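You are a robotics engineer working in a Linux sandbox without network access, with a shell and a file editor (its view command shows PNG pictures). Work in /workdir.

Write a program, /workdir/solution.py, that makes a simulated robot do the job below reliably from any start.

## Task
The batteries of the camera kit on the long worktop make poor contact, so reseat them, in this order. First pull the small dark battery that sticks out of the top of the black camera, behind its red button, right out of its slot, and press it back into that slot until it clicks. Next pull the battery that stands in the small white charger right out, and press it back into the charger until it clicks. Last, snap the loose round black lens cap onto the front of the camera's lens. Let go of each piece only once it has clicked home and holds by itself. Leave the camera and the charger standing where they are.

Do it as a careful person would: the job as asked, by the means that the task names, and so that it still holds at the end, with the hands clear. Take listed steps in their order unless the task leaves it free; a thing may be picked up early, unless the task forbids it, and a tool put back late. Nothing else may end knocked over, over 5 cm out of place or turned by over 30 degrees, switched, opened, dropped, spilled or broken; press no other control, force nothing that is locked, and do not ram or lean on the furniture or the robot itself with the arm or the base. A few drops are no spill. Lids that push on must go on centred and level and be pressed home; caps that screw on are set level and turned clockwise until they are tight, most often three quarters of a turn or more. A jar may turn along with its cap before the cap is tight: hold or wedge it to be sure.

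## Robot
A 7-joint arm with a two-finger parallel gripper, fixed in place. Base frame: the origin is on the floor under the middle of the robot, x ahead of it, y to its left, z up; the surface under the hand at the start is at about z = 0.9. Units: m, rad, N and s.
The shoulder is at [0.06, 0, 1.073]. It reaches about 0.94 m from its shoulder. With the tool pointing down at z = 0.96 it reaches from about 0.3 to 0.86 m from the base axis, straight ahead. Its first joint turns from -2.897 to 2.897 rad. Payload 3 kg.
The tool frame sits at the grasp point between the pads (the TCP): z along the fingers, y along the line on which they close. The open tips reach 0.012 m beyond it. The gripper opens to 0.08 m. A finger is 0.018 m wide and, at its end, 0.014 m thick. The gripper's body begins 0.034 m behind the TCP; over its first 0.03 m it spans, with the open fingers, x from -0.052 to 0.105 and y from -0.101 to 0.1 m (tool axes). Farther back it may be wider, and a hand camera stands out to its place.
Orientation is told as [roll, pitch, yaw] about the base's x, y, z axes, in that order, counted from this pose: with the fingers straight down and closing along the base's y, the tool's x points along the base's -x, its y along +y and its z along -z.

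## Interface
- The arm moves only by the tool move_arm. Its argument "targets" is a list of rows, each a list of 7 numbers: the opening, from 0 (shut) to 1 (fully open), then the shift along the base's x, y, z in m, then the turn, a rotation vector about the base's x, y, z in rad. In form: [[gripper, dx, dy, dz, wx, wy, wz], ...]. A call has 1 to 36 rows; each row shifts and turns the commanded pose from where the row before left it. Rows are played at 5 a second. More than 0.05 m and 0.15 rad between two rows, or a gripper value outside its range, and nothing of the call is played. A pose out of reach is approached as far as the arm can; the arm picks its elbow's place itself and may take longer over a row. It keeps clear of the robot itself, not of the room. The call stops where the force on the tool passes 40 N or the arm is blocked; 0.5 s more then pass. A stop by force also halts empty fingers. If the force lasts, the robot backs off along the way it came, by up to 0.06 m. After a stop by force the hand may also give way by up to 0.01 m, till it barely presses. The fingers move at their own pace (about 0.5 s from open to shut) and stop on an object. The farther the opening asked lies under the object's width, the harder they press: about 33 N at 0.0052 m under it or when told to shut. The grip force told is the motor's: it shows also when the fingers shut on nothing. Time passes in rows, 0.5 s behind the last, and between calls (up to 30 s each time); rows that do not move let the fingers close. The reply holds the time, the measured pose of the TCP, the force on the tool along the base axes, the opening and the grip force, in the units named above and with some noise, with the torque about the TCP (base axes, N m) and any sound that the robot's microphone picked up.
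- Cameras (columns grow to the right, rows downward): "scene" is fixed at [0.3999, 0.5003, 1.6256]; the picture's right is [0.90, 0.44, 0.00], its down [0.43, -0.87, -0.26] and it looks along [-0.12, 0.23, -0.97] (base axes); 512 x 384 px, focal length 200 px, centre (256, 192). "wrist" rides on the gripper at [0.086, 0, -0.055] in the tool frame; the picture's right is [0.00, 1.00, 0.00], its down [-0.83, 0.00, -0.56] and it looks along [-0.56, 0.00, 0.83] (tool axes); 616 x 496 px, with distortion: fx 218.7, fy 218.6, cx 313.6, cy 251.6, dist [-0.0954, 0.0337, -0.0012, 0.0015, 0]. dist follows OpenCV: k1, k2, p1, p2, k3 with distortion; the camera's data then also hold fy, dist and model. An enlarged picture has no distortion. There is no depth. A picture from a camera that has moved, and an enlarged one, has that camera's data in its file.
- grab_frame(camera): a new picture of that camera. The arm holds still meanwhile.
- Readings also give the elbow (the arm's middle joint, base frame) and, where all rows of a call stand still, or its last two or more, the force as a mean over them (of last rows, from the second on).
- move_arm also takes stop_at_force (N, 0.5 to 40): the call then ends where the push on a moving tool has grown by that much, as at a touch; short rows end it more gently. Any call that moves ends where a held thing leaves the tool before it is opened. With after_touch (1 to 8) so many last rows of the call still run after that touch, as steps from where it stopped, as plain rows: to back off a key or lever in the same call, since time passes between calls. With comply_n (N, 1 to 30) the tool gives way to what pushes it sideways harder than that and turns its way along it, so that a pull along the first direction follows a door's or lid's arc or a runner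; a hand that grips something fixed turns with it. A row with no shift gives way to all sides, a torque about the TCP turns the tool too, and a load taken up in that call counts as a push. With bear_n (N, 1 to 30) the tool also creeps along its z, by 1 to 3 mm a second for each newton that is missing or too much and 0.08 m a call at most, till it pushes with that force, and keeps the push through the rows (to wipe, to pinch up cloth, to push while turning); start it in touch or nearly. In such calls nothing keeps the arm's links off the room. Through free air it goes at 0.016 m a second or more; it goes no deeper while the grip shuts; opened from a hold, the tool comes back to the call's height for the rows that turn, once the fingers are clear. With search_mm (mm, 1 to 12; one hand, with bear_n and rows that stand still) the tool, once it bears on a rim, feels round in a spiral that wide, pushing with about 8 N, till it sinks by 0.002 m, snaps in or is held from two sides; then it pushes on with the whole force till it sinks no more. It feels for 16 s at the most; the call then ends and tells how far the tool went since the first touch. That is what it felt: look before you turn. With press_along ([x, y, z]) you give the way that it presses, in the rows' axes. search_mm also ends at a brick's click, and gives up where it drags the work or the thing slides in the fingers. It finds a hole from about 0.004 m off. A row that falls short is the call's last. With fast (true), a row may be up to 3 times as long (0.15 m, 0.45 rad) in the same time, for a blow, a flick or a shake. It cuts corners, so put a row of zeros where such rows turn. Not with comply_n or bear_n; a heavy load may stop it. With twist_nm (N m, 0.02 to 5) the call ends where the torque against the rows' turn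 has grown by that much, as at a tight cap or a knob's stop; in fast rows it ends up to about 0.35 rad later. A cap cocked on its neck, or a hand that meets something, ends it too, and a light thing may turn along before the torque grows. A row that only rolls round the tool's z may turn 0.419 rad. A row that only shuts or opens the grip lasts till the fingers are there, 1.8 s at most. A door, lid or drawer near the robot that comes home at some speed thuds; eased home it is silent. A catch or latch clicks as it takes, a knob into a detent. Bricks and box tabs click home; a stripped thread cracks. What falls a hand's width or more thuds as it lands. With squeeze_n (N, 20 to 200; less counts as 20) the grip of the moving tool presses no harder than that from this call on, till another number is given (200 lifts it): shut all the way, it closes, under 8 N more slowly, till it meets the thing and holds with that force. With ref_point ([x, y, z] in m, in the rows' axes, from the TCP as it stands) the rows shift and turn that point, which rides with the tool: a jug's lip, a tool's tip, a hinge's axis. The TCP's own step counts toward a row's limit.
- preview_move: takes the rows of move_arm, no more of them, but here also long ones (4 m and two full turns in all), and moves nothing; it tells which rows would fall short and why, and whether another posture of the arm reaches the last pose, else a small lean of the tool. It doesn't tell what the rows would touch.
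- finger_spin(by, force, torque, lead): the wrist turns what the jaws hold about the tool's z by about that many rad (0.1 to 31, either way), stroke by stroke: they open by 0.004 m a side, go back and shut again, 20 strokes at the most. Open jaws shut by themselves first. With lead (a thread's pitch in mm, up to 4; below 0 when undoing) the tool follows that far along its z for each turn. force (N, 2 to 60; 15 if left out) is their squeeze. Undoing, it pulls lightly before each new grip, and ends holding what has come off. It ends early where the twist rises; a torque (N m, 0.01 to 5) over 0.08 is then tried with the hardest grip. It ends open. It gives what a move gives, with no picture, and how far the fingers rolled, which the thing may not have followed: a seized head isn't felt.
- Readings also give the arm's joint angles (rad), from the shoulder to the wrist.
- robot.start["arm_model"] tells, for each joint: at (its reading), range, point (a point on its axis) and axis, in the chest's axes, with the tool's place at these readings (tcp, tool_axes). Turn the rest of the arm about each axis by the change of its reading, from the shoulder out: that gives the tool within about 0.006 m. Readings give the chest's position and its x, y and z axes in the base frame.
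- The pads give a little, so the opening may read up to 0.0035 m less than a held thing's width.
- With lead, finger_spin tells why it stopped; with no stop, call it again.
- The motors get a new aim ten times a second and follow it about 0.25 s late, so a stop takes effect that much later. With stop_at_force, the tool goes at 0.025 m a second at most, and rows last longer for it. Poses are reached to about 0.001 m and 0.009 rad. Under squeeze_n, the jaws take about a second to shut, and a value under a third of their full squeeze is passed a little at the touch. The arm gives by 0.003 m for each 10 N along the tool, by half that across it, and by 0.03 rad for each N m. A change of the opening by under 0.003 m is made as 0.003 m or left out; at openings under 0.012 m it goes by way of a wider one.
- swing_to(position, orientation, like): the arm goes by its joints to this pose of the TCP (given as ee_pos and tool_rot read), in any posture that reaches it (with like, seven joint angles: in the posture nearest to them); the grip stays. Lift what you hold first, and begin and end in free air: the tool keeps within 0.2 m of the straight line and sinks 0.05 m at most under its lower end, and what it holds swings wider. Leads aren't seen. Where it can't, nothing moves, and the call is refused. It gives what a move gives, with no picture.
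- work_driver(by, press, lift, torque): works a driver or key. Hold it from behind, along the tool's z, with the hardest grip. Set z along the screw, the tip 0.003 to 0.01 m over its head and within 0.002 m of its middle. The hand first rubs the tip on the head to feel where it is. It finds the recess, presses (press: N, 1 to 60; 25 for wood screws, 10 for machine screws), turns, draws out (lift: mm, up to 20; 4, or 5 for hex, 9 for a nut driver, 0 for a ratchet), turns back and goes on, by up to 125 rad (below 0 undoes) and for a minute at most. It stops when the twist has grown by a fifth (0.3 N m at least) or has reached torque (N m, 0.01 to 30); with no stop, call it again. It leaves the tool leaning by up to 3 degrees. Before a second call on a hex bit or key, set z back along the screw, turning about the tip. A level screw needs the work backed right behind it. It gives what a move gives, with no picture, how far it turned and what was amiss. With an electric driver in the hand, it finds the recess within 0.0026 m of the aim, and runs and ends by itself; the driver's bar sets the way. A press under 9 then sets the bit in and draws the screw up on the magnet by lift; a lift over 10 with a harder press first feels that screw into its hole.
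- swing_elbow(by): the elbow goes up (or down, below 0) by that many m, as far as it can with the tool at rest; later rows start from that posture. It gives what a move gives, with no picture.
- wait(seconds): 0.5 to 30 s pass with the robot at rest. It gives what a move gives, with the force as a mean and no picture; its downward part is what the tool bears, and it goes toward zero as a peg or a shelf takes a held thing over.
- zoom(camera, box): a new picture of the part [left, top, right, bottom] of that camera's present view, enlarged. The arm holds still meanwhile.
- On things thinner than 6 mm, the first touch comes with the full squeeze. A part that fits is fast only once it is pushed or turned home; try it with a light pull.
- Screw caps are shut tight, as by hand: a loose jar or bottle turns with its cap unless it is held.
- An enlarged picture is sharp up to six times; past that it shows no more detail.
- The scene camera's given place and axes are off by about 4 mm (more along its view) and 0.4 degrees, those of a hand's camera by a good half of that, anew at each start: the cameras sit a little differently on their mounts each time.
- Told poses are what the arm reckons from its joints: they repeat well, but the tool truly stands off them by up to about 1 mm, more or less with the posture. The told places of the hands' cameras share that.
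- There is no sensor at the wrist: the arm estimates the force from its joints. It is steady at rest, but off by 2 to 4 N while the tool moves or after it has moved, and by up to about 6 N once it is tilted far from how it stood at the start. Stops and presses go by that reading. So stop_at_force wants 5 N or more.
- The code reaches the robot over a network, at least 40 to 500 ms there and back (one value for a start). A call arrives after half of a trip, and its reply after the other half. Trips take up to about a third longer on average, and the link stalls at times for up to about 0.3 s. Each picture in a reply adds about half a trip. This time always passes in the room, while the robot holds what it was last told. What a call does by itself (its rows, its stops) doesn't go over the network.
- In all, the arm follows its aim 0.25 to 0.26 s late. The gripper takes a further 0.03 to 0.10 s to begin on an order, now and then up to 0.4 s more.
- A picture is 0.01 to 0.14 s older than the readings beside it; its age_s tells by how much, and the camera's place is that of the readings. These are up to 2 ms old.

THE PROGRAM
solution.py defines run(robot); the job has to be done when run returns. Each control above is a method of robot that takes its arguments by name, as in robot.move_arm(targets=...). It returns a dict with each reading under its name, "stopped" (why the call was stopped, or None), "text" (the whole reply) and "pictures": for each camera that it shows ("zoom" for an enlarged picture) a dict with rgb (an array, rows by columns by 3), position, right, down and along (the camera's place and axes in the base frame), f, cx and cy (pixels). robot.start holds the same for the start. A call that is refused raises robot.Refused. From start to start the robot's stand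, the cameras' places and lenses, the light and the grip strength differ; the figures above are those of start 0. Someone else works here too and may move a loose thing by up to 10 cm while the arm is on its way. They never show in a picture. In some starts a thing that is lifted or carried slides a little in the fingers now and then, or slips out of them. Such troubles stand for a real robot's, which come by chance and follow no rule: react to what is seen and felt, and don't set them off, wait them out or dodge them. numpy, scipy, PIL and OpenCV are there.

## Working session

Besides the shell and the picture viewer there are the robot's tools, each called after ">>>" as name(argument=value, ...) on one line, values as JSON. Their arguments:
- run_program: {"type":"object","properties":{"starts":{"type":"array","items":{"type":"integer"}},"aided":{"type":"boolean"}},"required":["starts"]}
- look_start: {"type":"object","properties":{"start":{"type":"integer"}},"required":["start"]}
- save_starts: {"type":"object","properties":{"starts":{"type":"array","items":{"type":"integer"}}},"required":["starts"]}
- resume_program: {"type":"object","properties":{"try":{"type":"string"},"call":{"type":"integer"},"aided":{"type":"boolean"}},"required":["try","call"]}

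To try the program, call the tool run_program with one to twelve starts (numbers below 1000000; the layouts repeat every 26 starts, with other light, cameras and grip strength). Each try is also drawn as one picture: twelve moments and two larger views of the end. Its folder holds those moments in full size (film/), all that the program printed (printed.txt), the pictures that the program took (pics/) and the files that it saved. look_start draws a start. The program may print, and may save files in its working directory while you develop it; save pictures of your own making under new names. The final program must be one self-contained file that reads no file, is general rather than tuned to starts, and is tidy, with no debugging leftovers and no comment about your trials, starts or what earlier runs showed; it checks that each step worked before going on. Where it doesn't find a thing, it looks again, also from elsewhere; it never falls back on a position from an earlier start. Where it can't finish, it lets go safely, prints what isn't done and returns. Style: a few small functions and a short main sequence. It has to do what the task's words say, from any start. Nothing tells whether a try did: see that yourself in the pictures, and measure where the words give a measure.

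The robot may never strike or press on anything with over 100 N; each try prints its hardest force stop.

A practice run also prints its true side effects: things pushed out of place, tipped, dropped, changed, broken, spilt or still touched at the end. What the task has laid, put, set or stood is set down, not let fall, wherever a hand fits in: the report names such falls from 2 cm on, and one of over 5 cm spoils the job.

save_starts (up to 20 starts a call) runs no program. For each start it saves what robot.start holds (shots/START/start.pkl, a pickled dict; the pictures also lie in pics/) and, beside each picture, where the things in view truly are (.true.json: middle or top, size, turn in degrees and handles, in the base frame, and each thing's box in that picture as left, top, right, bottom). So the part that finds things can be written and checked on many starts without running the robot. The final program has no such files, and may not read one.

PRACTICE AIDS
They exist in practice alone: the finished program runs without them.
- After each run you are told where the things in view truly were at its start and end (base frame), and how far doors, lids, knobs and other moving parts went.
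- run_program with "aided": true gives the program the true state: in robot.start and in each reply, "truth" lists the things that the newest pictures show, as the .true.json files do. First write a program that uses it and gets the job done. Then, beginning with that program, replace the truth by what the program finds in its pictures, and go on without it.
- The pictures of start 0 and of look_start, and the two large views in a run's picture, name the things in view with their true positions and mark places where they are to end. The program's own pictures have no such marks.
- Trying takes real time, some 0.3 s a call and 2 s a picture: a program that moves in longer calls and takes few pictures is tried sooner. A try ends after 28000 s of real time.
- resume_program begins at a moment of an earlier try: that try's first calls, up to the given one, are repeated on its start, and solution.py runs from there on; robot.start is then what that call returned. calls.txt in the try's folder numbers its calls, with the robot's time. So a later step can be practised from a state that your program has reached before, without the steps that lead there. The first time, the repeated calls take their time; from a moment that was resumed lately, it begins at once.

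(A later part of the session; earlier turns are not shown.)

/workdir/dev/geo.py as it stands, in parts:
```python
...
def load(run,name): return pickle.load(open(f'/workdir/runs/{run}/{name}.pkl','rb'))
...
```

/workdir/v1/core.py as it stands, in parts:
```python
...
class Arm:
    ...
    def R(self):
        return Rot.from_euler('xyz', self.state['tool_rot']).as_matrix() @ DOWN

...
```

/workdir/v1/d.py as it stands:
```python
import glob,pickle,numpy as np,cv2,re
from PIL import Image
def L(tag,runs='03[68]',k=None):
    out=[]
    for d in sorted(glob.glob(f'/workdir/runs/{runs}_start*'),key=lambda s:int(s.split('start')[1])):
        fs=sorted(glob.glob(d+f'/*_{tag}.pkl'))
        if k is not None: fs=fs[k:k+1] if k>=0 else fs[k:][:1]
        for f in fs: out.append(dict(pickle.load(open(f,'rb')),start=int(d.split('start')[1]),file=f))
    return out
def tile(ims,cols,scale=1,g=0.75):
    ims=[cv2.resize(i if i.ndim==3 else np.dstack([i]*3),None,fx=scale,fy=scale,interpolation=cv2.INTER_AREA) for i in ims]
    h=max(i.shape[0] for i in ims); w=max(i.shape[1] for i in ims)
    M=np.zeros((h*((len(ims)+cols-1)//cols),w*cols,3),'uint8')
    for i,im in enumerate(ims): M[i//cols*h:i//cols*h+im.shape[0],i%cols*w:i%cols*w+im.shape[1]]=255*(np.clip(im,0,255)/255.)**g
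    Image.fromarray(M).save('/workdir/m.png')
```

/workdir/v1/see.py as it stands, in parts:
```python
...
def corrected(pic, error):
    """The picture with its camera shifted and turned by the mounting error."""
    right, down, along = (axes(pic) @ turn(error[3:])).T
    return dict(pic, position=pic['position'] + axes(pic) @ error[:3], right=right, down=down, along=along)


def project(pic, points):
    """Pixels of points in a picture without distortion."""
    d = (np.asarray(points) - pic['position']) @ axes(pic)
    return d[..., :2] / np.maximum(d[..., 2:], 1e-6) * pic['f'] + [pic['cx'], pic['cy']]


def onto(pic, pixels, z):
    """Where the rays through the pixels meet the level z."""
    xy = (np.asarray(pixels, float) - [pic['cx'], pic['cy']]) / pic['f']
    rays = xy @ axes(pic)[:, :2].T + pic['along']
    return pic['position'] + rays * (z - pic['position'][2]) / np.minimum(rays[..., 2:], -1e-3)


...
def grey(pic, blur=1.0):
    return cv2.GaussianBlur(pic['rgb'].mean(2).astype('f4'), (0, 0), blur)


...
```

View /workdir/m.png

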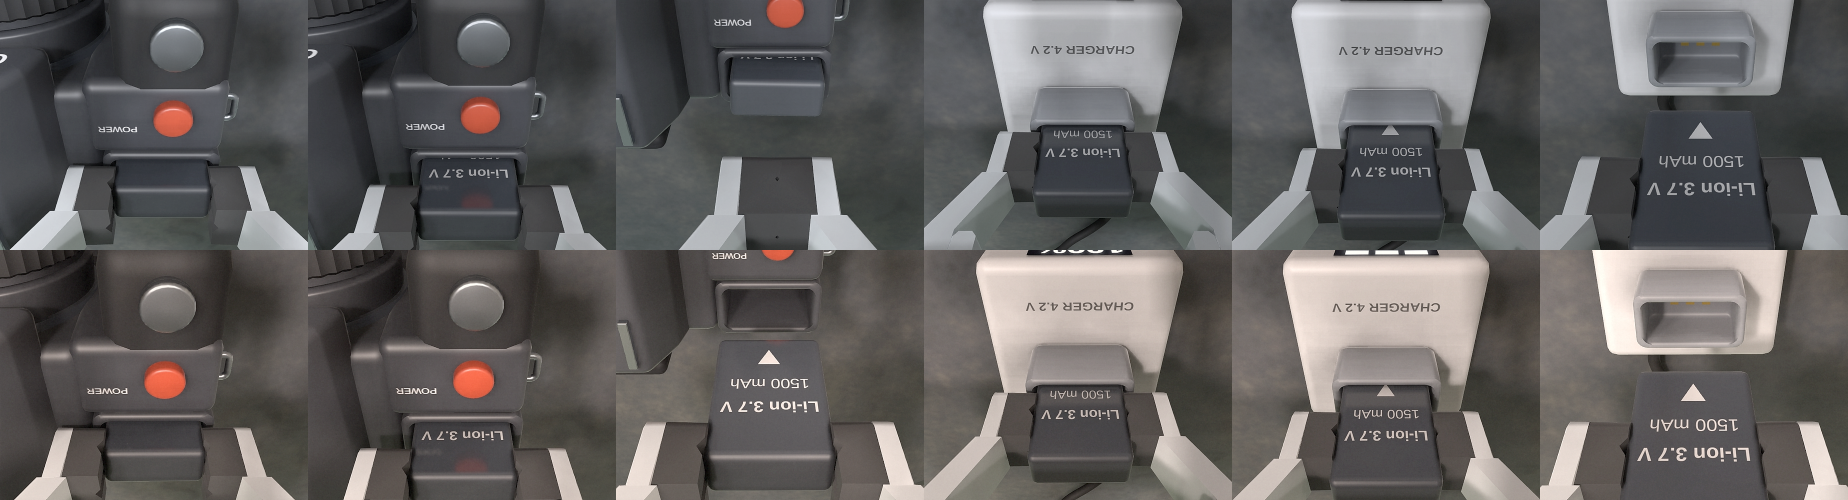

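```bash
cd /workdir/v1; cat > c4.py <<'E'
from d import *; from see import *
E=pickle.load(open('E.pkl','rb'))
def marks(pic,point,reach):
    mm=pic['f']/np.linalg.norm(point-pic['position'])/1000; px=project(pic,point)
    im=grey(pic); near=cv2.getRectSubPix(im,(int(14*mm),int(10*mm)),tuple(px))
    lo,hi=np.percentile(near,[30,98])
    out=[]
    for c in cv2.findContours((im>(lo+hi)/2).astype('u1'),cv2.RETR_EXTERNAL,cv2.CHAIN_APPROX_NONE)[0]:
        m=cv2.moments(c)
        if m['m00']>4*mm*mm:
            a=cv2.minEnclosingTriangle(c.astype('f4'))[0]; q=np.array([m['m10'],m['m01']])/m['m00']
            if np.linalg.norm(q-px)<reach*mm: out.append((q,m['m00']/mm/mm,m['m00']/a))
    return out
for p in L('out'):
    for n,h,dz in (('camera battery','camera',0.037),('spare battery','battery charger',0.023)):
      if n in p['truth']:
        c=np.array(p['truth'][n]['centre']); d=p['R'].T@(c-p['p'])
        if np.linalg.norm(d)<0.05:
            q=corrected(p,E[p['start']]); pt=p['p']+p['R']@[0.007,0,dz]
            for px,a,r in marks(q,pt,8):
                w=onto(q,px,p['p'][2]-dz); 
                print(p['start'],n[:3],np.round(d*1e3,1),p['truth'][n].get('tilt'),np.round(1e3*p['R'].T@(w-p['p']),1),round(a,1),round(r,2))
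E
python c4.py | sort -k2,2 -s
```

```text
1 cam [-0.2  0.7 21.9] 2 [ 3.2 -0.2 37. ] 13.0 0.95
2 cam [ 1.1  0.3 22.5] 2 [ 3.1 -0.2 37. ] 13.5 0.93
3 cam [-0.3 -0.2 21.7] 2 [ 2.  -0.7 37. ] 13.3 0.95
4 cam [-0.4 -0.1 22.2] 2 [ 1.3  0.6 37. ] 13.0 0.95
6 cam [-0.6 -1.  21.7] 2 [ 1.6 -0.2 37. ] 12.5 0.95
7 cam [-0.4 -0.3 22.3] 0 [ 1.2 -0.4 37. ] 12.1 0.92
8 cam [-0.3  0.5 21.6] 1 [ 1.3 -0.3 37. ] 12.7 0.96
9 cam [-0.4  0.3 22.3] 1 [ 1.9 -0.4 37. ] 12.0 0.95
10 cam [ 0.9  0.2 21.7] 3 [ 2.1 -0.7 37. ] 13.8 0.96
11 cam [ 0.   0.9 24.1] 2 [ 3.9  0.2 37. ] 12.6 0.96
12 cam [-0.2  0.2 25.5] 1 [ 5.4 -0.2 37. ] 11.6 0.95
13 cam [ 0.1  0.3 21.5] 2 [ 2.2 -0.3 37. ] 12.9 0.95
14 cam [-0.5  0.  22.3] 2 [ 1.7  0.5 37. ] 12.8 0.96
1 spa [0.8 0.8 7.5] 3 [ 1.9  0.1 23. ] 15.8 0.96
3 spa [-0.1  0.3  8.6] 1 [ 1.4 -0.4 23. ] 15.2 0.95
4 spa [ 2.5 -0.8  7.3] 1 [ 2.6  0.7 23. ] 15.1 0.95
5 spa [ 0.9 -0.7  8.4] 2 [ 0.8  0.6 23. ] 14.2 0.95
6 spa [ 0.3 -1.4  8.5] 1 [ 1.  -0.5 23. ] 13.9 0.96
7 spa [ 0.4 -0.2  8.3] 0 [ 1.3  0.1 23. ] 14.2 0.95
8 spa [0.3 0.2 8.2] 1 [ 0.4 -0.4 23. ] 14.9 0.96
9 spa [ 1.  -0.5  7.9] 2 [ 1.7 -0.2 23. ] 14.2 0.95
10 spa [ 0.6 -0.6  7.3] 2 [ 0.2 -0.9 23. ] 15.7 0.96
11 spa [ 0.2 -0.1  8. ] 3 [ 1.1 -0.4 23. ] 15.1 0.96
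12 spa [ 1.2 -0.2  7.6] 1 [ 1.1 -0.1 23. ] 15.0 0.96
13 spa [ 1.1 -0.4  7.2] 1 [ 1.4 -0.3 23. ] 14.7 0.95
14 spa [-0.1 -0.2  9. ] 1 [ 1.5  0.2 23. ] 14.1 0.93
```

```bash
mkdir -p /workdir/v2; cd /workdir/v2; cp ../v1/d.py ../v1/E.pkl .; cat > see.py <<'E'
"""Reseat the two batteries of the camera kit, then snap the cap onto the lens."""
import cv2
import numpy as np
from scipy.optimize import least_squares
from scipy.spatial.transform import Rotation as Rot

UP = np.array([0.0, 0.0, 1.0])
TABLE = 0.9

# A pose is (x, y, z, yaw) of a thing's foot. Its own axes: x across, y from front to back, z up.
BUTTON = np.array([-0.0520, -0.0040, 0.0753])
DIAL_MARK = np.array([0.0442, 0.0181, 0.0862])
FLASH = np.array([0.0022, -0.0231, 0.0881])
CAP_RADIUS = 0.0293
CAP_RING = 0.0065


# ---------------------------------------------------------------- geometry

def turn(vector):
    return Rot.from_rotvec(vector).as_matrix()


def place(pose, local):
    """Base coordinates of points on a thing that stands at the pose."""
    return pose[:3] + np.asarray(local) @ turn(UP * pose[3]).T


def axes(pic):
    return np.stack([pic['right'], pic['down'], pic['along']], 1)


def corrected(pic, error):
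    """The picture with its camera shifted and turned by the mounting error."""
    right, down, along = (axes(pic) @ turn(error[3:])).T
    return dict(pic, position=pic['position'] + axes(pic) @ error[:3], right=right, down=down, along=along)


def project(pic, points):
    """Pixels of points in a picture without distortion."""
    d = (np.asarray(points) - pic['position']) @ axes(pic)
    return d[..., :2] / np.maximum(d[..., 2:], 1e-6) * pic['f'] + [pic['cx'], pic['cy']]


def onto(pic, pixels, z):
    """Where the rays through the pixels meet the level z."""
    xy = (np.asarray(pixels, float) - [pic['cx'], pic['cy']]) / pic['f']
    rays = xy @ axes(pic)[:, :2].T + pic['along']
    return pic['position'] + rays * (z - pic['position'][2]) / np.minimum(rays[..., 2:], -1e-3)


def pixels_per_mm(pic, point):
    return pic['f'] / np.linalg.norm(point - pic['position']) / 1000


def in_reach(point):
    return 0.3 < np.hypot(*point[:2]) < 0.9


# ---------------------------------------------------------------- pictures

def undistorted(pic):
    lens = np.array([[pic['f'], 0, pic['cx']], [0, pic['fy'], pic['cy']], [0, 0, 1]])
    plain = np.array([[pic['f'], 0, pic['cx']], [0, pic['f'], pic['cy']], [0, 0, 1]])
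    return dict(pic, dist=None, rgb=cv2.undistort(pic['rgb'], lens, np.array(pic['dist']), None, plain))


def grey(pic, blur=1.0):
    return cv2.GaussianBlur(pic['rgb'].mean(2).astype('f4'), (0, 0), blur)


def sample(image, pixels):
    pixels = np.asarray(pixels, 'f4')
    return cv2.remap(image, pixels[..., 0], pixels[..., 1], cv2.INTER_LINEAR, borderMode=cv2.BORDER_REPLICATE)


def level_grid(half_x, half_y, step):
    x, y = np.meshgrid(np.arange(-half_x, half_x + step / 2, step), np.arange(-half_y, half_y + step / 2, step))
    return np.dstack([x, y, 0 * x])


def patches(pic, mask, z):
    """Place and shape of each patch of a mask, laid on the level z."""
    found = []
    for outline in cv2.findContours(mask.astype('u1'), cv2.RETR_EXTERNAL, cv2.CHAIN_APPROX_NONE)[0]:
        moments = cv2.moments(outline)
        if moments['m00'] > 1:
            mm = (1000 * onto(pic, outline[:, 0], z)[:, :2]).astype('f4')
            centre, sides, angle = cv2.minAreaRect(mm)
            found.append(dict(centre=np.append(np.divide(centre, 1000), z), angle=np.radians(angle),
                              width=min(sides) / 1000, length=max(sides) / 1000,
                              fill=cv2.contourArea(mm) / max(np.prod(sides), 1e-6),
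                              pixel=np.array([moments['m10'], moments['m01']]) / moments['m00']))
    return found


def fit_outline(pic, outline, spread, reaches):
    """Fit outline(change) -> (points, directions to the brighter side) to the picture's edges.

    Returns the change, which is expected within the spread, and the share of points on an edge.
    """
    image, change = np.log(grey(pic, 1.5) + 15), np.zeros(len(spread))
    for reach in reaches:
        points, bright = outline(change)
        steps = np.linspace(-reach, reach, 61)
        pixels = project(pic, points[:, None] + steps[:, None] * bright[:, None])
        across = project(pic, points + 0.001 * bright) - project(pic, points)
        mm = np.linalg.norm(across, axis=1, keepdims=True)
        rise = sample(image, pixels + 0.4 * across[:, None]) - sample(image, pixels - 0.4 * across[:, None])
        edges = pixels[np.arange(len(points)), rise.argmax(1)]
        weight = np.clip(rise.max(1) / 0.25, 0.02, 1)

        def misses(x):
            return ((project(pic, outline(x)[0]) - edges) * across / mm ** 2).sum(1)

        soft = 150 * reach
        change = least_squares(lambda x: np.r_[weight * np.arctan(misses(x) / soft) * soft / 0.6, x / spread],
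                               change, x_scale=spread).x
    return change, np.mean((np.abs(misses(change)) < 0.5) & (weight > 0.3))


def drift(before, after, pose, local, half):
    """How far a marked patch of a thing's top seems to have moved between two pictures, or None."""
    step, reach = 0.0002, 0.012
    mark = sample(grey(before), project(before, place(pose, local + level_grid(*half, step))))
    field = sample(grey(after), project(after, place(pose, local + level_grid(*np.add(half, reach), step))))
    _, likeness, _, corner = cv2.minMaxLoc(cv2.matchTemplate(field, mark, cv2.TM_CCOEFF_NORMED))
    return turn(UP * pose[3]) @ np.append(np.multiply(corner, step) - reach, 0) if likeness > 0.6 else None


# ---------------------------------------------------------------- the things in the pictures

def red_patches(pic):
    r, g, b = cv2.GaussianBlur(pic['rgb'].astype('f4'), (0, 0), 0.8).transpose(2, 0, 1)
    return patches(pic, np.minimum(r - g, r - 2 * g + b) / (r + 25) > 0.15, TABLE + 0.078)


def button_spots(pic):
    spots = [p for p in red_patches(pic) if 0.004 < p['width'] and p['length'] < 0.03]
    return [p['centre'] for p in sorted(spots, key=lambda p: abs(p['width'] - 0.013))]


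def camera_guess(pic):
    """Pose of the camera from its red button and the red mark on its dial, or None."""
    reds, span = red_patches(pic), DIAL_MARK - BUTTON
    for button in (p for p in reds if 0.008 < p['width'] and p['length'] < 0.022):
        for mark in (p for p in reds if p['width'] < 0.005 and 0.003 < p['length'] < 0.014):
            start = onto(pic, button['pixel'], TABLE + BUTTON[2])
            d = onto(pic, mark['pixel'], TABLE + DIAL_MARK[2]) - start
            if abs(np.linalg.norm(d) - np.linalg.norm(span)) < 0.006:
                yaw = np.arctan2(d[1], d[0]) - np.arctan2(span[1], span[0])
                return np.append(start - turn(UP * yaw) @ BUTTON, yaw)
    return None


def flash_pixel(pic, pose):
    """Middle of the camera's white flash window, or None."""
    point = place(pose, FLASH)
    pixel, mm = project(pic, point), pixels_per_mm(pic, point)
    image = cv2.morphologyEx(grey(pic), cv2.MORPH_OPEN, np.ones((2 * int(0.8 * mm) + 1,) * 2))
    near = cv2.getRectSubPix(image, (int(26 * mm), int(12 * mm)), tuple(pixel))
    low, high = np.percentile(near, [20, 95])
    found = [p['pixel'] for p in patches(pic, image > (low + high) / 2, point[2])
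             if 0.015 < p['length'] < 0.024 and np.linalg.norm(p['pixel'] - pixel) < 5 * mm]
    return found[0] if found else None


def landmarks(pic, pose, flash):
    """Pairs of a point on the camera and the pixel where the picture shows it."""
    reds, seen = [p['pixel'] for p in red_patches(pic)], []
    for local in (BUTTON, DIAL_MARK):
        point = place(pose, local)
        reach = 8 * pixels_per_mm(pic, point)
        seen += [(local, q) for q in reds if np.linalg.norm(q - project(pic, point)) < reach][:1]
    pixel = flash_pixel(pic, pose) if flash else None
    return seen if pixel is None else seen + [(FLASH, pixel)]


def charger_spots(pic):
    white = cv2.GaussianBlur(pic['rgb'].min(2).astype('f4'), (0, 0), 0.8)
    around = cv2.medianBlur(white.astype('u1'), 151)
    found = patches(pic, cv2.morphologyEx((white > 1.5 * around + 8).astype('u1'), cv2.MORPH_OPEN, np.ones((2, 2))), TABLE + 0.018)
    return found


def cap_spots(pic):
    """Middles of dark discs of the cap's size on the worktop, the clearest first."""
    step = 0.002
    grid = onto(pic, [pic['cx'], pic['cy']], TABLE + CAP_RING) + level_grid(0.5, 0.5, step)
    plan = sample(np.log(grey(pic, 0.7) + 15), project(pic, grid))
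    score, radius = 0, CAP_RADIUS / step
    for angle in np.linspace(0, 2 * np.pi, 32, endpoint=False):
        out = np.array([np.cos(angle), np.sin(angle)])
        inner, outer = (cv2.getRectSubPix(plan, plan.shape, tuple((len(plan) - 1) / 2 + r * out)) for r in (radius - 1.5, radius + 2))
        score = score + np.clip(outer - inner, -0.2, 0.2) / 0.2 / 32
    peaks = np.argwhere((score == cv2.dilate(score, np.ones((25, 25)))) & (score > 0.3))
    return [(grid[i, j], score[i, j]) for i, j in sorted(peaks, key=lambda ij: -score[tuple(ij)])]
E
cat > c1.py <<'E'
from d import *; from see import *
import time
for s in range(26):
    st=pickle.load(open(f'/workdir/shots/{s}/start.pkl','rb')); p=undistorted(st['pictures']['wrist'])
    print(s,[tuple(np.round(c[:2],2)) and f'{c[0]:.2f},{c[1]:.2f}' for c in button_spots(p) if in_reach(c)],end=' ')
print()
for tag in ('over2',):
  for p in L(tag):
    q=undistorted(p); t=p['truth']; c=np.array(t['battery charger']['centre']); cap=np.array(t['lens cap']['centre'])
    print(p['start'],[(np.round((f['centre']-c)[:2]*1e3).tolist(),round(f['width']*1e3),round(f['length']*1e3),round(f['fill'],2),round(np.degrees(f['angle'])-t['battery charger']['yaw'])%90) for f in charger_spots(q) if 0.04<f['width'] and f['length']<0.16 and in_reach(f['centre'])])
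    print('    ',[(np.round((g-cap)[:2]*1e3).tolist(),round(float(s),2)) for g,s in cap_spots(q) if in_reach(g)][:3])
E
python c1.py
```

```text
0 ['0.31,0.62'] 1 ['0.66,-0.31'] 2 ['0.25,0.72'] 3 ['0.26,0.67'] 4 ['0.30,0.62'] 5 ['0.67,-0.31'] 6 ['0.25,0.72'] 7 ['0.25,0.67'] 8 ['0.31,0.62'] 9 ['0.66,-0.30'] 10 [] 11 ['0.26,0.67'] 12 ['0.31,0.62'] 13 ['0.67,-0.31'] 14 ['0.26,0.72'] 15 [] 16 ['0.67,-0.31'] 17 ['0.26,0.72'] 18 [] 19 [] 20 [] 21 ['0.25,0.67'] 22 ['0.25,0.67'] 23 ['0.26,0.67'] 24 ['0.25,0.67'] 25 ['0.26,0.67'] 
1 [([19.0, 187.0], 81, 118, np.float64(0.37), 39), ([-7.0, -2.0], 84, 91, np.float64(0.69), 4)]
     [([0.0, -2.0], 0.96), ([164.0, 248.0], 0.71), ([254.0, 268.0], 0.63)]
3 [([-188.0, 44.0], 97, 148, np.float64(0.4), 38), ([-4.0, -2.0], 81, 92, np.float64(0.62), 7)]
     [([3.0, 0.0], 0.95), ([-227.0, 182.0], 0.79), ([-393.0, 362.0], 0.64)]
4 [([-199.0, 44.0], 108, 140, np.float64(0.34), 40), ([-7.0, -1.0], 84, 90, np.float64(0.65), 2)]
     [([-3.0, 1.0], 0.97), ([-233.0, 181.0], 0.71), ([-173.0, 181.0], 0.62)]
5 [([50.0, 222.0], 92, 129, np.float64(0.4), 9), ([-5.0, 5.0], 81, 92, np.float64(0.63), 7)]
     [([4.0, 2.0], 0.95), ([172.0, 250.0], 0.62), ([254.0, 282.0], 0.59)]
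6 [([-6.0, -10.0], 79, 90, np.float64(0.61), 6)]
     [([-2.0, 1.0], 0.97), ([-228.0, 179.0], 0.63), ([-174.0, 179.0], 0.6)]
7 [([-6.0, -6.0], 83, 94, np.float64(0.59), 9)]
     [([1.0, -1.0], 0.95), ([-229.0, 183.0], 0.71), ([-169.0, 181.0], 0.59)]
8 [([-8.0, -3.0], 83, 94, np.float64(0.64), 8)]
     [([2.0, -1.0], 0.93), ([-228.0, 185.0], 0.72), ([-252.0, 247.0], 0.64)]
9 [([53.0, 210.0], 73, 135, np.float64(0.39), 38), ([-9.0, 1.0], 81, 92, np.float64(0.65), 7)]
     [([-3.0, 1.0], 0.97), ([179.0, 229.0], 0.72), ([249.0, 279.0], 0.7)]
10 [([-190.0, 47.0], 99, 148, np.float64(0.38), 38), ([-2.0, 4.0], 84, 89, np.float64(0.6), 0)]
     [([-0.0, 6.0], 0.96), ([-228.0, 190.0], 0.75), ([-170.0, 188.0], 0.63)]
11 [([-9.0, -4.0], 83, 95, np.float64(0.6), 8)]
     [([1.0, -1.0], 0.96), ([-233.0, 183.0], 0.75), ([-185.0, 149.0], 0.6)]
12 [([-198.0, 52.0], 97, 149, np.float64(0.37), 38), ([-9.0, 1.0], 83, 94, np.float64(0.63), 8)]
     [([1.0, 5.0], 0.92), ([-229.0, 187.0], 0.71), ([-253.0, 249.0], 0.6)]
13 [([45.0, 191.0], 106, 144, np.float64(0.42), 39), ([-1.0, 1.0], 84, 91, np.float64(0.63), 4)]
     [([1.0, 0.0], 0.98), ([185.0, 226.0], 0.67), ([245.0, 248.0], 0.58)]
14 [([-194.0, 49.0], 106, 150, np.float64(0.39), 39), ([-8.0, -0.0], 83, 94, np.float64(0.61), 8)]
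     [([-0.0, 2.0], 0.95), ([-230.0, 184.0], 0.75), ([-170.0, 184.0], 0.62)]
```

```bash
cd /workdir/v2; python - <<'E'
s=open('see.py').read()
i=s.index('def charger_spots')
s=s[:i]+'''def charger_spots(pic):
    """White patches of the charger's size."""
    white = cv2.GaussianBlur(pic['rgb'].min(2).astype('f4'), (0, 0), 0.8)
    mask = (white > 1.5 * cv2.medianBlur(white.astype('u1'), 151) + 8).astype('u1')
    found = patches(pic, cv2.morphologyEx(mask, cv2.MORPH_OPEN, np.ones((2, 2))), TABLE + 0.018)
    return [p for p in found if 0.06 < p['width'] and p['length'] < 0.11 and p['fill'] > 0.5]


def fit_charger(pic, guess):
    """Pose of the charger from the edges of its top, or None."""
    sides = [[s * 0.0357, y, 0.022, -s, 0, 0] for s in (-1, 1) for y in np.linspace(-0.03, 0.03, 25)]
    back = [[s * x, 0.0397, 0.0235, 0, -1, 0] for s in (-1, 1) for x in np.linspace(0.021, 0.031, 8)]
    edges = np.array(sides + back)

    def fit(start):
        def outline(x):
            pose = start + np.insert(x, 2, 0)
            return place(pose, edges[:, :3]), edges[:, 3:] @ turn(UP * pose[3]).T

        x, share = fit_outline(pic, outline, np.array([0.01, 0.01, 0.2]), (0.012, 0.005, 0.002))
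        return start + np.insert(x, 2, 0), share

    starts = [np.append(place(guess, [x, y, 0]), guess[3]) for x in (-0.008, 0.008) for y in (-0.01, 0, 0.01)]
    pose, share = max(map(fit, starts), key=lambda result: result[1])
    return pose, share


def cap_spots(pic):
    """Middles of dark discs of the cap's size on the worktop, the clearest first."""
    step = 0.002
    grid = onto(pic, [pic['cx'], pic['cy']], TABLE + CAP_RING) + level_grid(0.5, 0.5, step)
    plan = sample(np.log(grey(pic, 0.7) + 15), project(pic, grid))
    score, radius, middle = 0, CAP_RADIUS / step, (len(plan) - 1) / 2
    for angle in np.linspace(0, 2 * np.pi, 32, endpoint=False):
        inner, outer = (cv2.getRectSubPix(plan, plan.shape, (middle + r * np.cos(angle), middle + r * np.sin(angle)))
                        for r in (radius - 1.5, radius + 2))
        score = score + np.clip((outer - inner) / 0.2, -1, 1) / 32
    peaks = np.argwhere((score == cv2.dilate(score, np.ones((25, 25)))) & (score > 0.6))
    return [grid[i, j] for i, j in sorted(peaks, key=lambda ij: -score[tuple(ij)])]


def fit_cap(pic, centre, frame, spread):
    """Middle of the cap's rim and the share of the rim seen. The frame's z is the cap's axis."""
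    angles = np.linspace(0, 2 * np.pi, 120, endpoint=False)
    out = np.stack([np.cos(angles), np.sin(angles), 0 * angles], 1) @ frame.T
    x, share = fit_outline(pic, lambda x: (centre + frame @ x + CAP_RADIUS * out, out), np.array(spread),
                           (0.006, 0.003, 0.001))
    return centre + frame @ x, share


def lettering(pic, centre, frame):
    """Middle of the white word on the cap's face, or None."""
    step = 0.0002
    grid = centre + (level_grid(0.026, 0.026, step) + 0.0025 * UP) @ frame.T
    face = sample(np.log(grey(pic) + 10), project(pic, grid))
    raised = cv2.morphologyEx(face, cv2.MORPH_TOPHAT, np.ones((11, 11)))
    mask = cv2.morphologyEx((raised > 0.3).astype('u1'), cv2.MORPH_CLOSE, cv2.getStructuringElement(cv2.MORPH_ELLIPSE, (11, 11)))
    for outline in cv2.findContours(mask, cv2.RETR_EXTERNAL, cv2.CHAIN_APPROX_NONE)[0]:
        (x, y), sides, _ = cv2.minAreaRect(outline)
        if 0.028 < max(sides) * step < 0.042 and 0.004 < min(sides) * step < 0.009:
            return grid[round(y), round(x)], np.round(np.sort(sides)*step*1e3,1)
    return None
'''
open('see.py','w').write(s)
E
cat > c2.py <<'E'
from d import *; from see import *
import time
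E=pickle.load(open('E.pkl','rb')); rng=np.random.default_rng(0)
def tp(p,n='camera'):
    t=p['truth'][n]; return np.array([*t['centre'][:2],0.9,np.radians(t['yaw'])])
t0=time.time()
for k in (0,1):
  for p in L('chg','038',k=k):
    t=tp(p,'battery charger'); q=corrected(p,E[p['start']])
    pose,sh=fit_charger(q,t+rng.uniform(-1,1,4)*[.014,.014,0,.2]); print(p['start'],np.round(turn(-UP*t[3])@(pose-t)[:3]*1e3,1)[:2],round((pose-t)[3]*57.3,1),round(sh,2),end='|')
  print(time.time()-t0)
for tag in ('cap','capnear','capgrip'):
  print(tag)
  for p in L(tag):
    q=corrected(p,E[p['start']]); c=np.array(p['truth']['lens cap']['centre']); c[2]=TABLE+CAP_RING
    F=turn(UP*(np.arctan2(p['R'][1,1],p['R'][0,1])-np.pi/2))
    C,sh=fit_cap(q,c+rng.uniform(-1,1,3)*[.003,.003,0],F,[.004,.004,1e-4]); w=lettering(q,C,F)
    print(p['start'],np.round(F.T@(C-c)*1e3,1)[:2],round(sh,2),None if w is None else (np.round(F.T@(w[0]-c)*1e3,1)[:2].tolist(),w[1].tolist()),end=' | ')
  print()
for a,b in zip(L('grip'),L('lift')):
    n='camera' if np.linalg.norm(tp(a)[:2]-a['p'][:2])<0.1 else 'battery charger'
    loc,half=(BUTTON,(0.009,0.009)) if n=='camera' else ([0,-0.021,0.025],(0.022,0.005))
    d=drift(corrected(a,E[a['start']]),corrected(b,E[a['start']]),tp(a,n),np.array(loc),half)
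    print(a['start'],n[:3],None if d is None else np.round(d[:2]*1e3,1),np.round(1e3*(np.array(b['truth'][n]['centre'])-a['truth'][n]['centre']),1),end=' | ')
E
python c2.py
```

```text
5 [-0.9  0.9] -0.1 1.0|6 [0.1 0.4] -0.1 1.0|7 [0.3 0.4] -0.0 1.0|8 [ 0.2 -0.3] -0.2 1.0|9 [ 0.5 -0.8] -0.0 1.0|10 [ 0.3 -0.1] -0.1 0.89|11 [ 0.4 -0. ] 0.0 0.98|12 [0.3 4.2] -0.0 0.76|13 [ 0.4 -0.1] -0.1 0.91|14 [-0.1  0.5] -0.1 1.0|1.4851393699645996
5 [-0.6  0.5] -0.0 0.98|6 [-0.3  0. ] -0.1 0.97|7 [0.4 0.3] -0.1 0.98|8 [ 0.4 -0.7] -0.1 0.97|9 [ 0.2 -0.8] -0.0 1.0|10 [ 0.2 -0.2] -0.1 0.7|11 [ 0.5 -0.9] -0.0 0.98|12 [0.1 0.4] -0.1 0.71|13 [ 0.5 -0.7] -0.0 0.98|14 [-0.2 -0.2] 0.0 0.97|2.8103458881378174
cap
1 [1.6 1.1] 0.56 ([1.0, 0.9], [6.3, 33.1]) | 3 [-1.  -2.5] 0.42 ([0.8, -0.3], [6.4, 33.2]) | 4 [-0.4 -3. ] 0.4 ([1.4, -0.8], [6.4, 33.1]) | 5 [ 1.7 -0.6] 0.52 ([0.9, -1.0], [6.2, 33.0]) | 6 [ 0.9 -1. ] 0.48 ([0.1, -1.2], [6.2, 33.0]) | 7 [0.9 0. ] 0.55 ([0.1, -0.2], [6.1, 32.9]) | 8 [-0.9 -0.2] 0.32 ([0.9, 0.2], [6.2, 33.0]) | 9 [1.1 0.2] 0.55 ([0.5, -0.2], [6.2, 32.9]) | 10 [1.1 0. ] 0.51 ([0.3, -0.2], [6.3, 33.2]) | 11 [1.1 0.7] 0.52 ([0.3, 0.5], [6.4, 33.1]) | 12 [1.2 0.8] 0.45 ([0.4, 0.2], [6.3, 33.2]) | 13 [1.  0.3] 0.52 ([0.2, 0.1], [6.3, 33.0]) | 14 [ 2.1 -0.6] 0.49 ([1.1, -0.8], [6.3, 33.2]) | 
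capnear
1 [ 0.6 -1. ] 0.48 ([1.0, 0.6], [6.1, 32.9]) | 3 [ 0.2 -1.8] 0.51 ([0.8, -0.2], [6.1, 32.9]) | 4 [ 1.1 -2.4] 0.52 ([1.5, -0.6], [6.1, 32.9]) | 5 [ 0.7 -2.9] 0.53 ([1.1, -1.5], [5.9, 32.6]) | 6 [-0.8 -3.2] 0.49 ([-0.2, -1.6], [6.0, 32.8]) | 7 [-0.4 -1.8] 0.5 ([0.2, -0.2], [6.0, 32.8]) | 8 [ 0.4 -1.5] 0.52 ([1.0, 0.3], [6.0, 32.8]) | 9 [ 0.1 -1.8] 0.47 ([0.5, -0.2], [6.0, 32.7]) | 10 [-0.8 -2. ] 0.47 ([0.0, -0.2], [6.1, 33.0]) | 11 [-0.3 -1.2] 0.48 ([0.3, 0.6], [6.1, 33.0]) | 12 [0.7 0.6] 0.42 ([0.7, -0.4], [6.1, 33.1]) | 13 [-0.4 -1.2] 0.5 ([-0.0, 0.4], [6.0, 32.8]) | 14 [-0.5 -2.4] 0.47 ([0.3, -0.6], [6.1, 33.0]) | 
capgrip
1 [0.8 0.4] 0.42 ([1.4, 0.4], [6.0, 32.7]) | 3 [0.3 0.7] 0.44 ([0.7, 0.1], [6.1, 33.0]) | 4 [ 0.6 -1.6] 0.33 ([1.4, -0.8], [6.1, 33.1]) | 5 [ 0.2 -2.2] 0.38 ([1.0, -1.0], [6.0, 32.9]) | 6 [-0.8 -2.6] 0.36 ([0.2, -1.6], [6.0, 32.9]) | 7 [-0.9 -0.6] 0.36 ([-0.1, 0.6], [6.0, 33.0]) | 8 [-0.4 -1.5] 0.33 ([0.6, -0.3], [5.9, 32.9]) | 9 [ 0.3 -0.5] 0.39 ([0.9, -0.7], [5.9, 32.7]) | 10 [-0.8 -1.1] 0.36 ([-0.0, 0.1], [6.1, 33.1]) | 11 [-0.9 -0.9] 0.41 ([-0.1, 0.3], [6.1, 33.1]) | 12 [-0.6 -2.2] 0.34 ([0.2, -0.6], [6.0, 33.2]) | 13 [-0.   0.1] 0.38 ([0.6, -0.1], [6.0, 32.9]) | 14 [-0.6 -1.3] 0.37 ([0.4, -0.1], [6.1, 33.2]) | 
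1 cam [-0.4  0.2] [0. 0. 0.] | 1 bat [-0.8  0.6] [0. 0. 0.] | 2 cam [-1.   9.6] [ 0. -3. 10.] | 2 cam [0.2 0.8] [1. 1. 0.] | 2 cam [-0.2 -0.6] [0. 0. 0.] | 3 cam [-0.2 -1. ] [0. 0. 0.] | 3 bat [0.  0.4] [ 0.  0. -1.] | 4 cam [ 0.2 -0.8] [1. 0. 0.] | 4 bat [1.  3.2] [ 0. -2.  7.] | 4 bat [0.  0.4] [0. 0. 0.] | 5 cam [-0.2 -0.2] [0. 0. 0.] | 5 bat [-0.6 -0.2] [ 0.  0. -1.] | 6 cam [ 0.6 -0.4] [1. 0. 0.] | 6 bat [0.2 0.6] [ 0.  1. -1.] | 7 cam [-0.4  6.6] [ 0. -2.  8.] | 7 cam [-0.2  0.6] [0. 1. 0.] | 7 bat [0.  0.6] [0. 1. 0.] | 8 cam [ 0.  -0.2] [0. 0. 0.] | 8 bat [0.2 0.2] [ 0.  0. -1.] | 9 cam [0.4 0.6] [1. 0. 0.] | 9 bat [ 3.6 -1.4] [-1.  0.  7.] | 9 bat [0.8 0.2] [1. 0. 0.] | 10 cam [-0.2 -1. ] [-1.  0.  0.] | 10 bat [1.4 4.6] [ 1. -1.  7.] | 10 bat [0.6 1. ] [0. 1. 0.] | 11 cam [0.2 0.2] [0. 0. 0.] | 11 bat [-0.8 -0.2] [-1.  0.  0.] | 12 cam [ 0.  -0.8] [0. 0. 0.] | 12 bat [ 0.  -0.6] [0. 0. 0.] | 13 cam [-1.4 -0. ] [0. 0. 0.] | 13 bat None [-2. -1.  7.] | 13 bat [0.6 1. ] [0. 1. 0.] | 14 cam [ 0.2 -0.4] [0. 0. 0.] | 14 bat [0.4 0.2] [1. 1. 0.] | 
```

```bash
cd /workdir/v2; cat > c3.py <<'E'
from d import *; from see import *
E=pickle.load(open('E.pkl','rb')); rng=np.random.default_rng(0)
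ims=[p['rgb'] for k in (0,1) for p in L('chg','038',k=k) if p['start'] in (10,12,7)]
ims+=[p['rgb'] for p in L('low') if p['start'] in (10,12,7)][:3]
tile(ims,3,0.8)
for tag in ('held','low'):
  print(tag)
  for p in L(tag):
    q=corrected(p,E[p['start']]); t=p['truth']['lens cap']; R=p['R']; F=R@(turn([0,np.radians(48),0])@np.diag([-1,1,-1.])).T; n=F[:,2]
    c=np.array(t['centre']); c0=p['p']+R@[-0.009,0,0.012]+n*0.0065
    w=lettering(q,c0,F)
    if w is None: print(p['start'],None,end=' | '); continue
    W=q['position']+(w[0]-q['position'])*33.0/w[1][1]
    print(p['start'],np.round(1000*np.array([(W-c)@R[:,1],(W-c)[2],(W-c)@n]),1),w[1],end=' | ')
E
python c3.py
```

```text
held
1 [-0.2  1.3  4.7] [ 6.1 33.1] | 3 [-0.6  2.   4.1] [ 6.  32.8] | 4 [0.  1.6 3.6] [ 6.1 32.8] | 5 [0.4 2.  1.9] [ 5.8 31.5] | 6 [0.4 2.6 2.3] [ 5.9 32.6] | 6 [0.1 2.1 2.1] [ 6.  32.5] | 6 [-0.2  1.5  2.5] [ 5.9 32.4] | 7 [0.2 2.2 2.2] [ 5.9 32.5] | 7 [-0.5  2.2  3.1] [ 5.9 32.4] | 7 [-0.6  2.1  3. ] [ 5.9 32.4] | 8 [-0.6  2.   3.7] [ 5.9 32.8] | 9 [-0.2  0.8  2.5] [ 5.9 32.4] | 10 [-0.5  1.6  4. ] [ 6.1 32.8] | 11 [-0.5  2.4  3.8] [ 5.8 31.1] | 12 [-0.7  2.2  3.6] [ 5.8 31.7] | 13 [-0.2  1.7  3.3] [ 6.  32.7] | 14 [0.7 2.3 3.2] [ 6.  32.6] | low
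1 [-0.3  1.3  4.2] [ 6.1 32.8] | 3 [0.2 1.7 4.5] [ 6.1 32.9] | 4 [1.  2.  2.8] [ 6.1 32.7] | 5 [0.8 2.3 1.5] [ 5.7 31.2] | 6 [0.  1.7 2.2] [ 6.  32.6] | 6 [-0.5  2.2  2. ] [ 6.  32.4] | 6 [-0.1  2.5  1.8] [ 5.9 32.5] | 7 [-0.1  2.3  2.8] [ 5.9 32.4] | 7 [0.1 2.2 2.6] [ 5.9 32.4] | 7 [-0.2  2.2  2.9] [ 5.9 32.5] | 8 [-0.9  2.3  2.7] [ 5.8 31.6] | 9 [-1.1  1.7  3.1] [ 5.9 32.4] | 10 [-0.5  2.1  2.9] [ 6.1 32.6] | 11 [-1.2  1.9  3.6] [ 5.7 31. ] | 12 [-0.9  2.2  3.8] [ 5.8 31.6] | 13 [0.2 1.6 4. ] [ 6.  32.8] | 14 [0.9 2.8 1.9] [ 6.  32.5] | 
```

View /workdir/m.png

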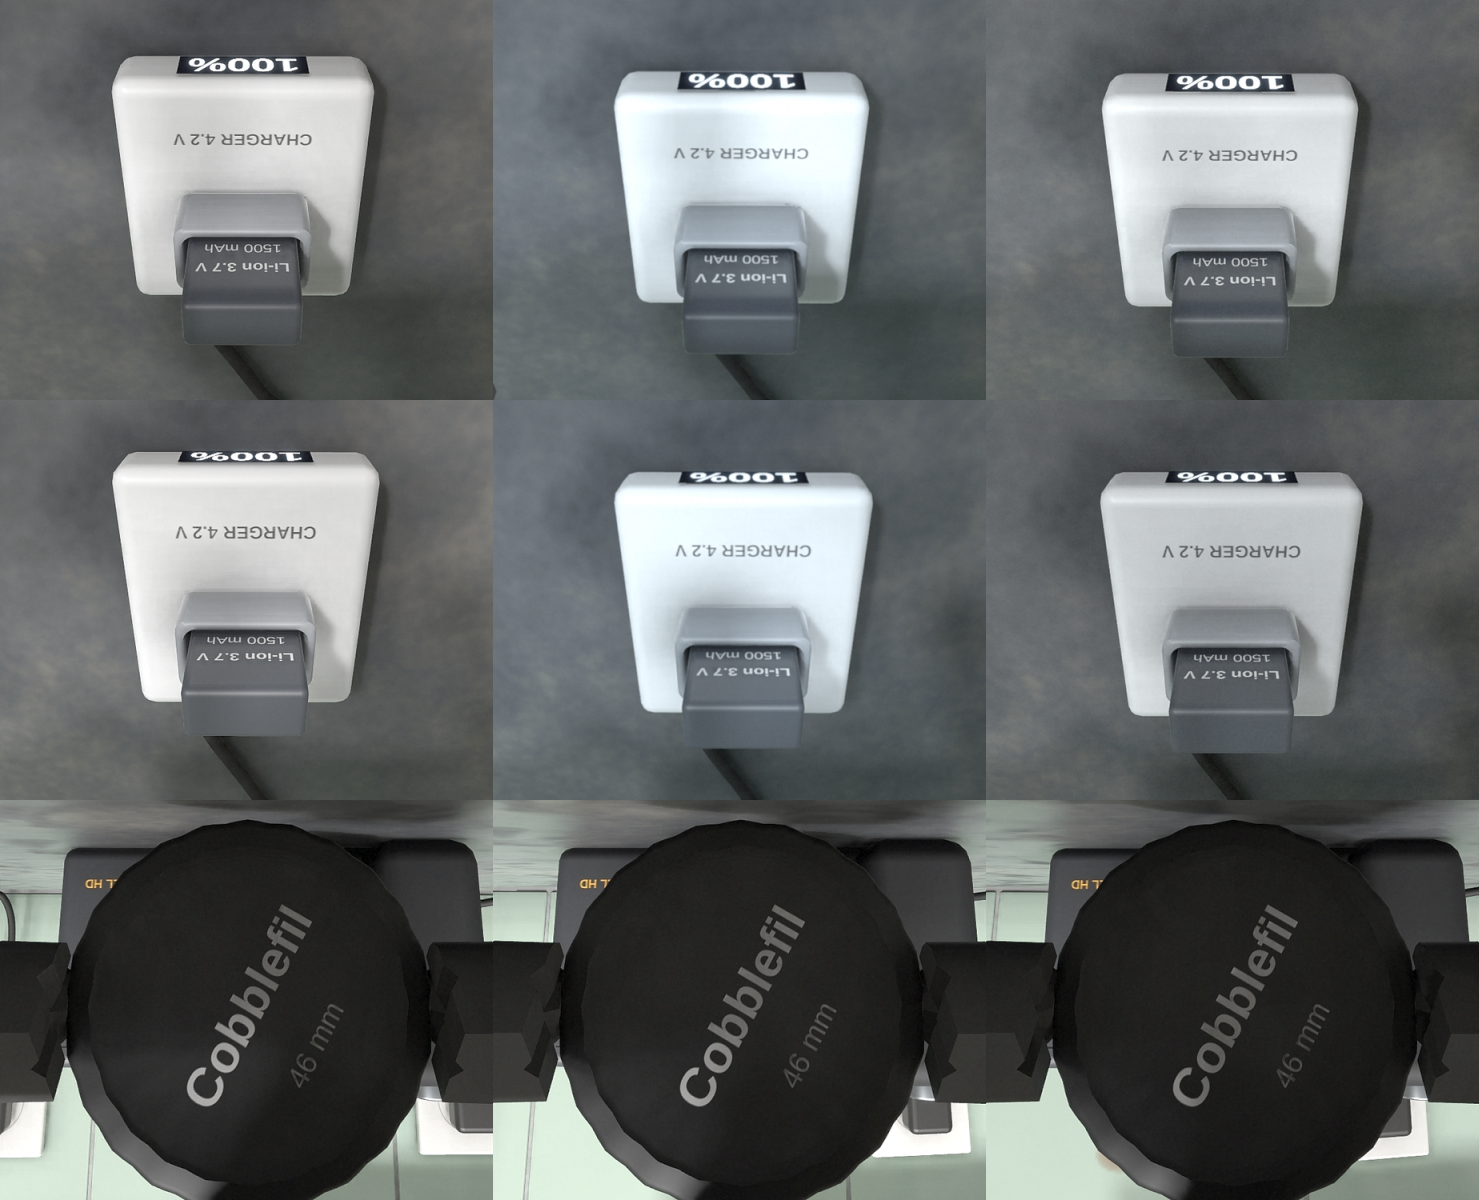

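```bash
cd /workdir/v2; cat > c4.py <<'E'
from d import *; from see import *
E=pickle.load(open('E.pkl','rb')); rng=np.random.default_rng(0)
def tp(p,n='camera'):
    t=p['truth'][n]; return np.array([*t['centre'][:2],0.9,np.radians(t['yaw'])])
def printed(pic, centre, frame, reach, size, dark=False, all=False):
    step = 0.0002
    length, width, stroke, gap = np.divide(size, step)
    grid = centre + level_grid(reach+size[0]/2, reach+size[0]/2, step) @ frame.T
    face = sample(np.log(grey(pic) + 10), project(pic, grid))
    ink = cv2.morphologyEx(-face if dark else face, cv2.MORPH_TOPHAT, np.ones((int(stroke) | 1,) * 2))
    for contrast in (0.3, 0.15, 0.6):
        mask = cv2.morphologyEx((ink > contrast).astype('u1'), cv2.MORPH_CLOSE, cv2.getStructuringElement(cv2.MORPH_ELLIPSE, (int(gap)|1,)*2))
        for outline in cv2.findContours(mask, cv2.RETR_EXTERNAL, cv2.CHAIN_APPROX_NONE)[0]:
            corners = cv2.boxPoints(cv2.minAreaRect(outline))
            short, long = sorted(np.diff(corners[:3], axis=0), key=np.linalg.norm)
            if all and np.linalg.norm(long)>length/3: print('   ',contrast,np.linalg.norm(long)*.2,np.linalg.norm(short)*.2)
            if abs(np.linalg.norm(long) - length) < 0.1*length + 5 and abs(np.linalg.norm(short) - width) < 0.15*width + 5:
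                return grid[0, 0] + frame[:, :2] @ corners.mean(0) * step, frame[:, :2] @ long * step, np.linalg.norm(short)*.2, contrast
    return None
if __name__=='__main__':
  for tag,k in (('chg',0),('chg',1),('lift',-1)):
    for p in L(tag,'038',k=k):
      t=tp(p,'battery charger'); q=corrected(p,E[p['start']]); K=turn(UP*t[3])
      w=printed(q,place(t,[0,-0.021,0.025]),turn(UP*(t[3]+0.1)),0.015,(0.038,0.003,0.002,0.003),True,all=p['start']==5 and k==0)
      print(p['start'],None if w is None else (np.round(K.T@(w[0]-t[:3])*1e3,1)[:2].tolist(),np.round(K.T@w[1]*1e3,1)[:2].tolist(),round(float(w[2]),1),w[3]),end='|')
    print()
  for p in L('front'):
    t=tp(p); q=corrected(p,E[p['start']]); g=camera_guess(q)
    if g is None: print(p['start'],'noguess'); continue
    seen=landmarks(q,g,True)
    r=least_squares(lambda x:np.concatenate([project(q,place(x,l))-px for l,px in seen]),g)
    print(p['start'],len(seen),np.round(turn(-UP*t[3])@(g-t)[:3]*1e3,1),np.round(turn(-UP*t[3])@(r.x-t)[:3]*1e3,1),round((r.x-t)[3]*57.3,1),np.round(np.abs(r.fun).max(),2))
E
python c4.py; python - <<'E'
import json,glob
for t in json.load(open(glob.glob('/workdir/shots/0/pics/*wrist.true.json')[0])):
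    if isinstance(t,dict): print({k:v for k,v in t.items() if k!='box'})
    else: print(t)
E
```

```text
    0.3 16.0 0.6
    0.3 13.2 0.8
    0.3 38.664776 3.555679
5 ([-1.0, -21.0], [38.7, -0.1], 3.6, 0.3)|6 ([-0.0, -21.4], [38.5, 0.1], 3.5, 0.3)|7 ([0.4, -21.5], [38.5, -0.1], 3.5, 0.3)|8 ([0.3, -22.3], [38.7, -0.1], 3.5, 0.3)|9 ([0.6, -22.3], [38.5, 0.0], 3.5, 0.3)|10 ([0.4, -22.0], [38.9, -0.2], 3.8, 0.15)|11 ([0.2, -22.1], [38.5, -0.1], 3.4, 0.3)|12 ([0.3, -21.6], [38.7, -0.0], 3.5, 0.3)|13 ([0.2, -22.2], [38.5, 0.0], 3.4, 0.3)|14 ([-0.2, -21.7], [38.5, -0.1], 3.3, 0.3)|
5 ([-0.6, -21.5], [38.5, -0.1], 3.6, 0.3)|6 ([-0.3, -21.9], [38.7, -0.0], 3.6, 0.3)|7 ([0.4, -21.8], [38.5, -0.1], 3.6, 0.3)|8 ([0.4, -22.7], [38.7, -0.1], 3.6, 0.3)|9 ([0.2, -22.6], [38.3, -0.1], 3.6, 0.3)|10 ([0.4, -22.3], [38.5, 0.0], 3.3, 0.3)|11 ([-1.4, -22.7], [34.3, 0.0], 3.4, 0.3)|12 ([0.3, -22.0], [38.7, 0.0], 3.5, 0.3)|13 ([0.5, -22.6], [38.5, 0.0], 3.5, 0.3)|14 ([-0.2, -22.3], [38.5, -0.1], 3.4, 0.3)|
5 ([-0.8, -21.8], [38.9, 0.1], 3.7, 0.3)|6 ([-0.1, -21.9], [38.7, -0.3], 3.6, 0.3)|7 ([0.3, -22.0], [38.7, -0.1], 3.6, 0.3)|8 ([0.7, -22.2], [39.1, -0.1], 3.7, 0.3)|9 ([0.6, -22.7], [38.7, -0.1], 3.6, 0.3)|10 ([0.5, -22.3], [38.7, 0.1], 3.5, 0.3)|11 ([1.0, -22.0], [38.9, 0.1], 3.5, 0.3)|12 ([0.3, -22.2], [38.9, 0.0], 3.6, 0.3)|13 ([0.1, -22.2], [38.7, 0.2], 3.5, 0.3)|14 ([-1.0, -22.3], [38.9, -0.0], 3.6, 0.3)|
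1 3 [ 0.8 -2.5  0. ] [ 0.4 -1.3 -0.7] -0.1 0.32
3 3 [0.2 0.3 0. ] [0.3 0.  0.1] 0.1 0.19
4 3 [-0.3  0.5  0. ] [-0.3  0.4  0. ] -0.3 0.12
5 3 [-0.2 -0.1  0. ] [-0.4  0.6 -0.4] 0.2 0.06
6 3 [-0.   0.2  0. ] [-0.1  0.3 -0.1] 0.1 0.21
6 3 [0.2 1.3 0. ] [0.3 0.9 0.2] 0.6 0.03
6 3 [-0.6  0.7  0. ] [-0.6  0.8 -0.1] -0.0 0.15
7 3 [0.1 0.6 0. ] [ 0.1  0.7 -0.1] -0.2 0.32
7 3 [ 0.2 -0.4  0. ] [ 0.2 -0.3 -0.1] 0.2 0.25
7 3 [-0.2 -0.2  0. ] [-0.3  0.2 -0.2] -0.2 0.18
8 3 [ 0.4 -0.1  0. ] [ 0.4 -0.2  0. ] -0.2 0.08
9 3 [ 0.9 -3.2  0. ] [-0.  -1.  -0.9] 1.0 2.81
10 3 [ 1.1 -0.   0. ] [1. 0. 0.] 0.3 0.19
11 3 [ 0.8 -0.2  0. ] [ 0.7 -0.7  0.4] 0.8 1.61
12 3 [0.7 1.3 0. ] [0.9 0.5 0.4] 0.3 0.16
13 3 [-0.1 -0.4  0. ] [-0.2  0.  -0.2] -0.1 0.25
14 3 [-0.8  1.7  0. ] [-0.5  0.4  0.6] 0.0 0.1
time_s
things
```

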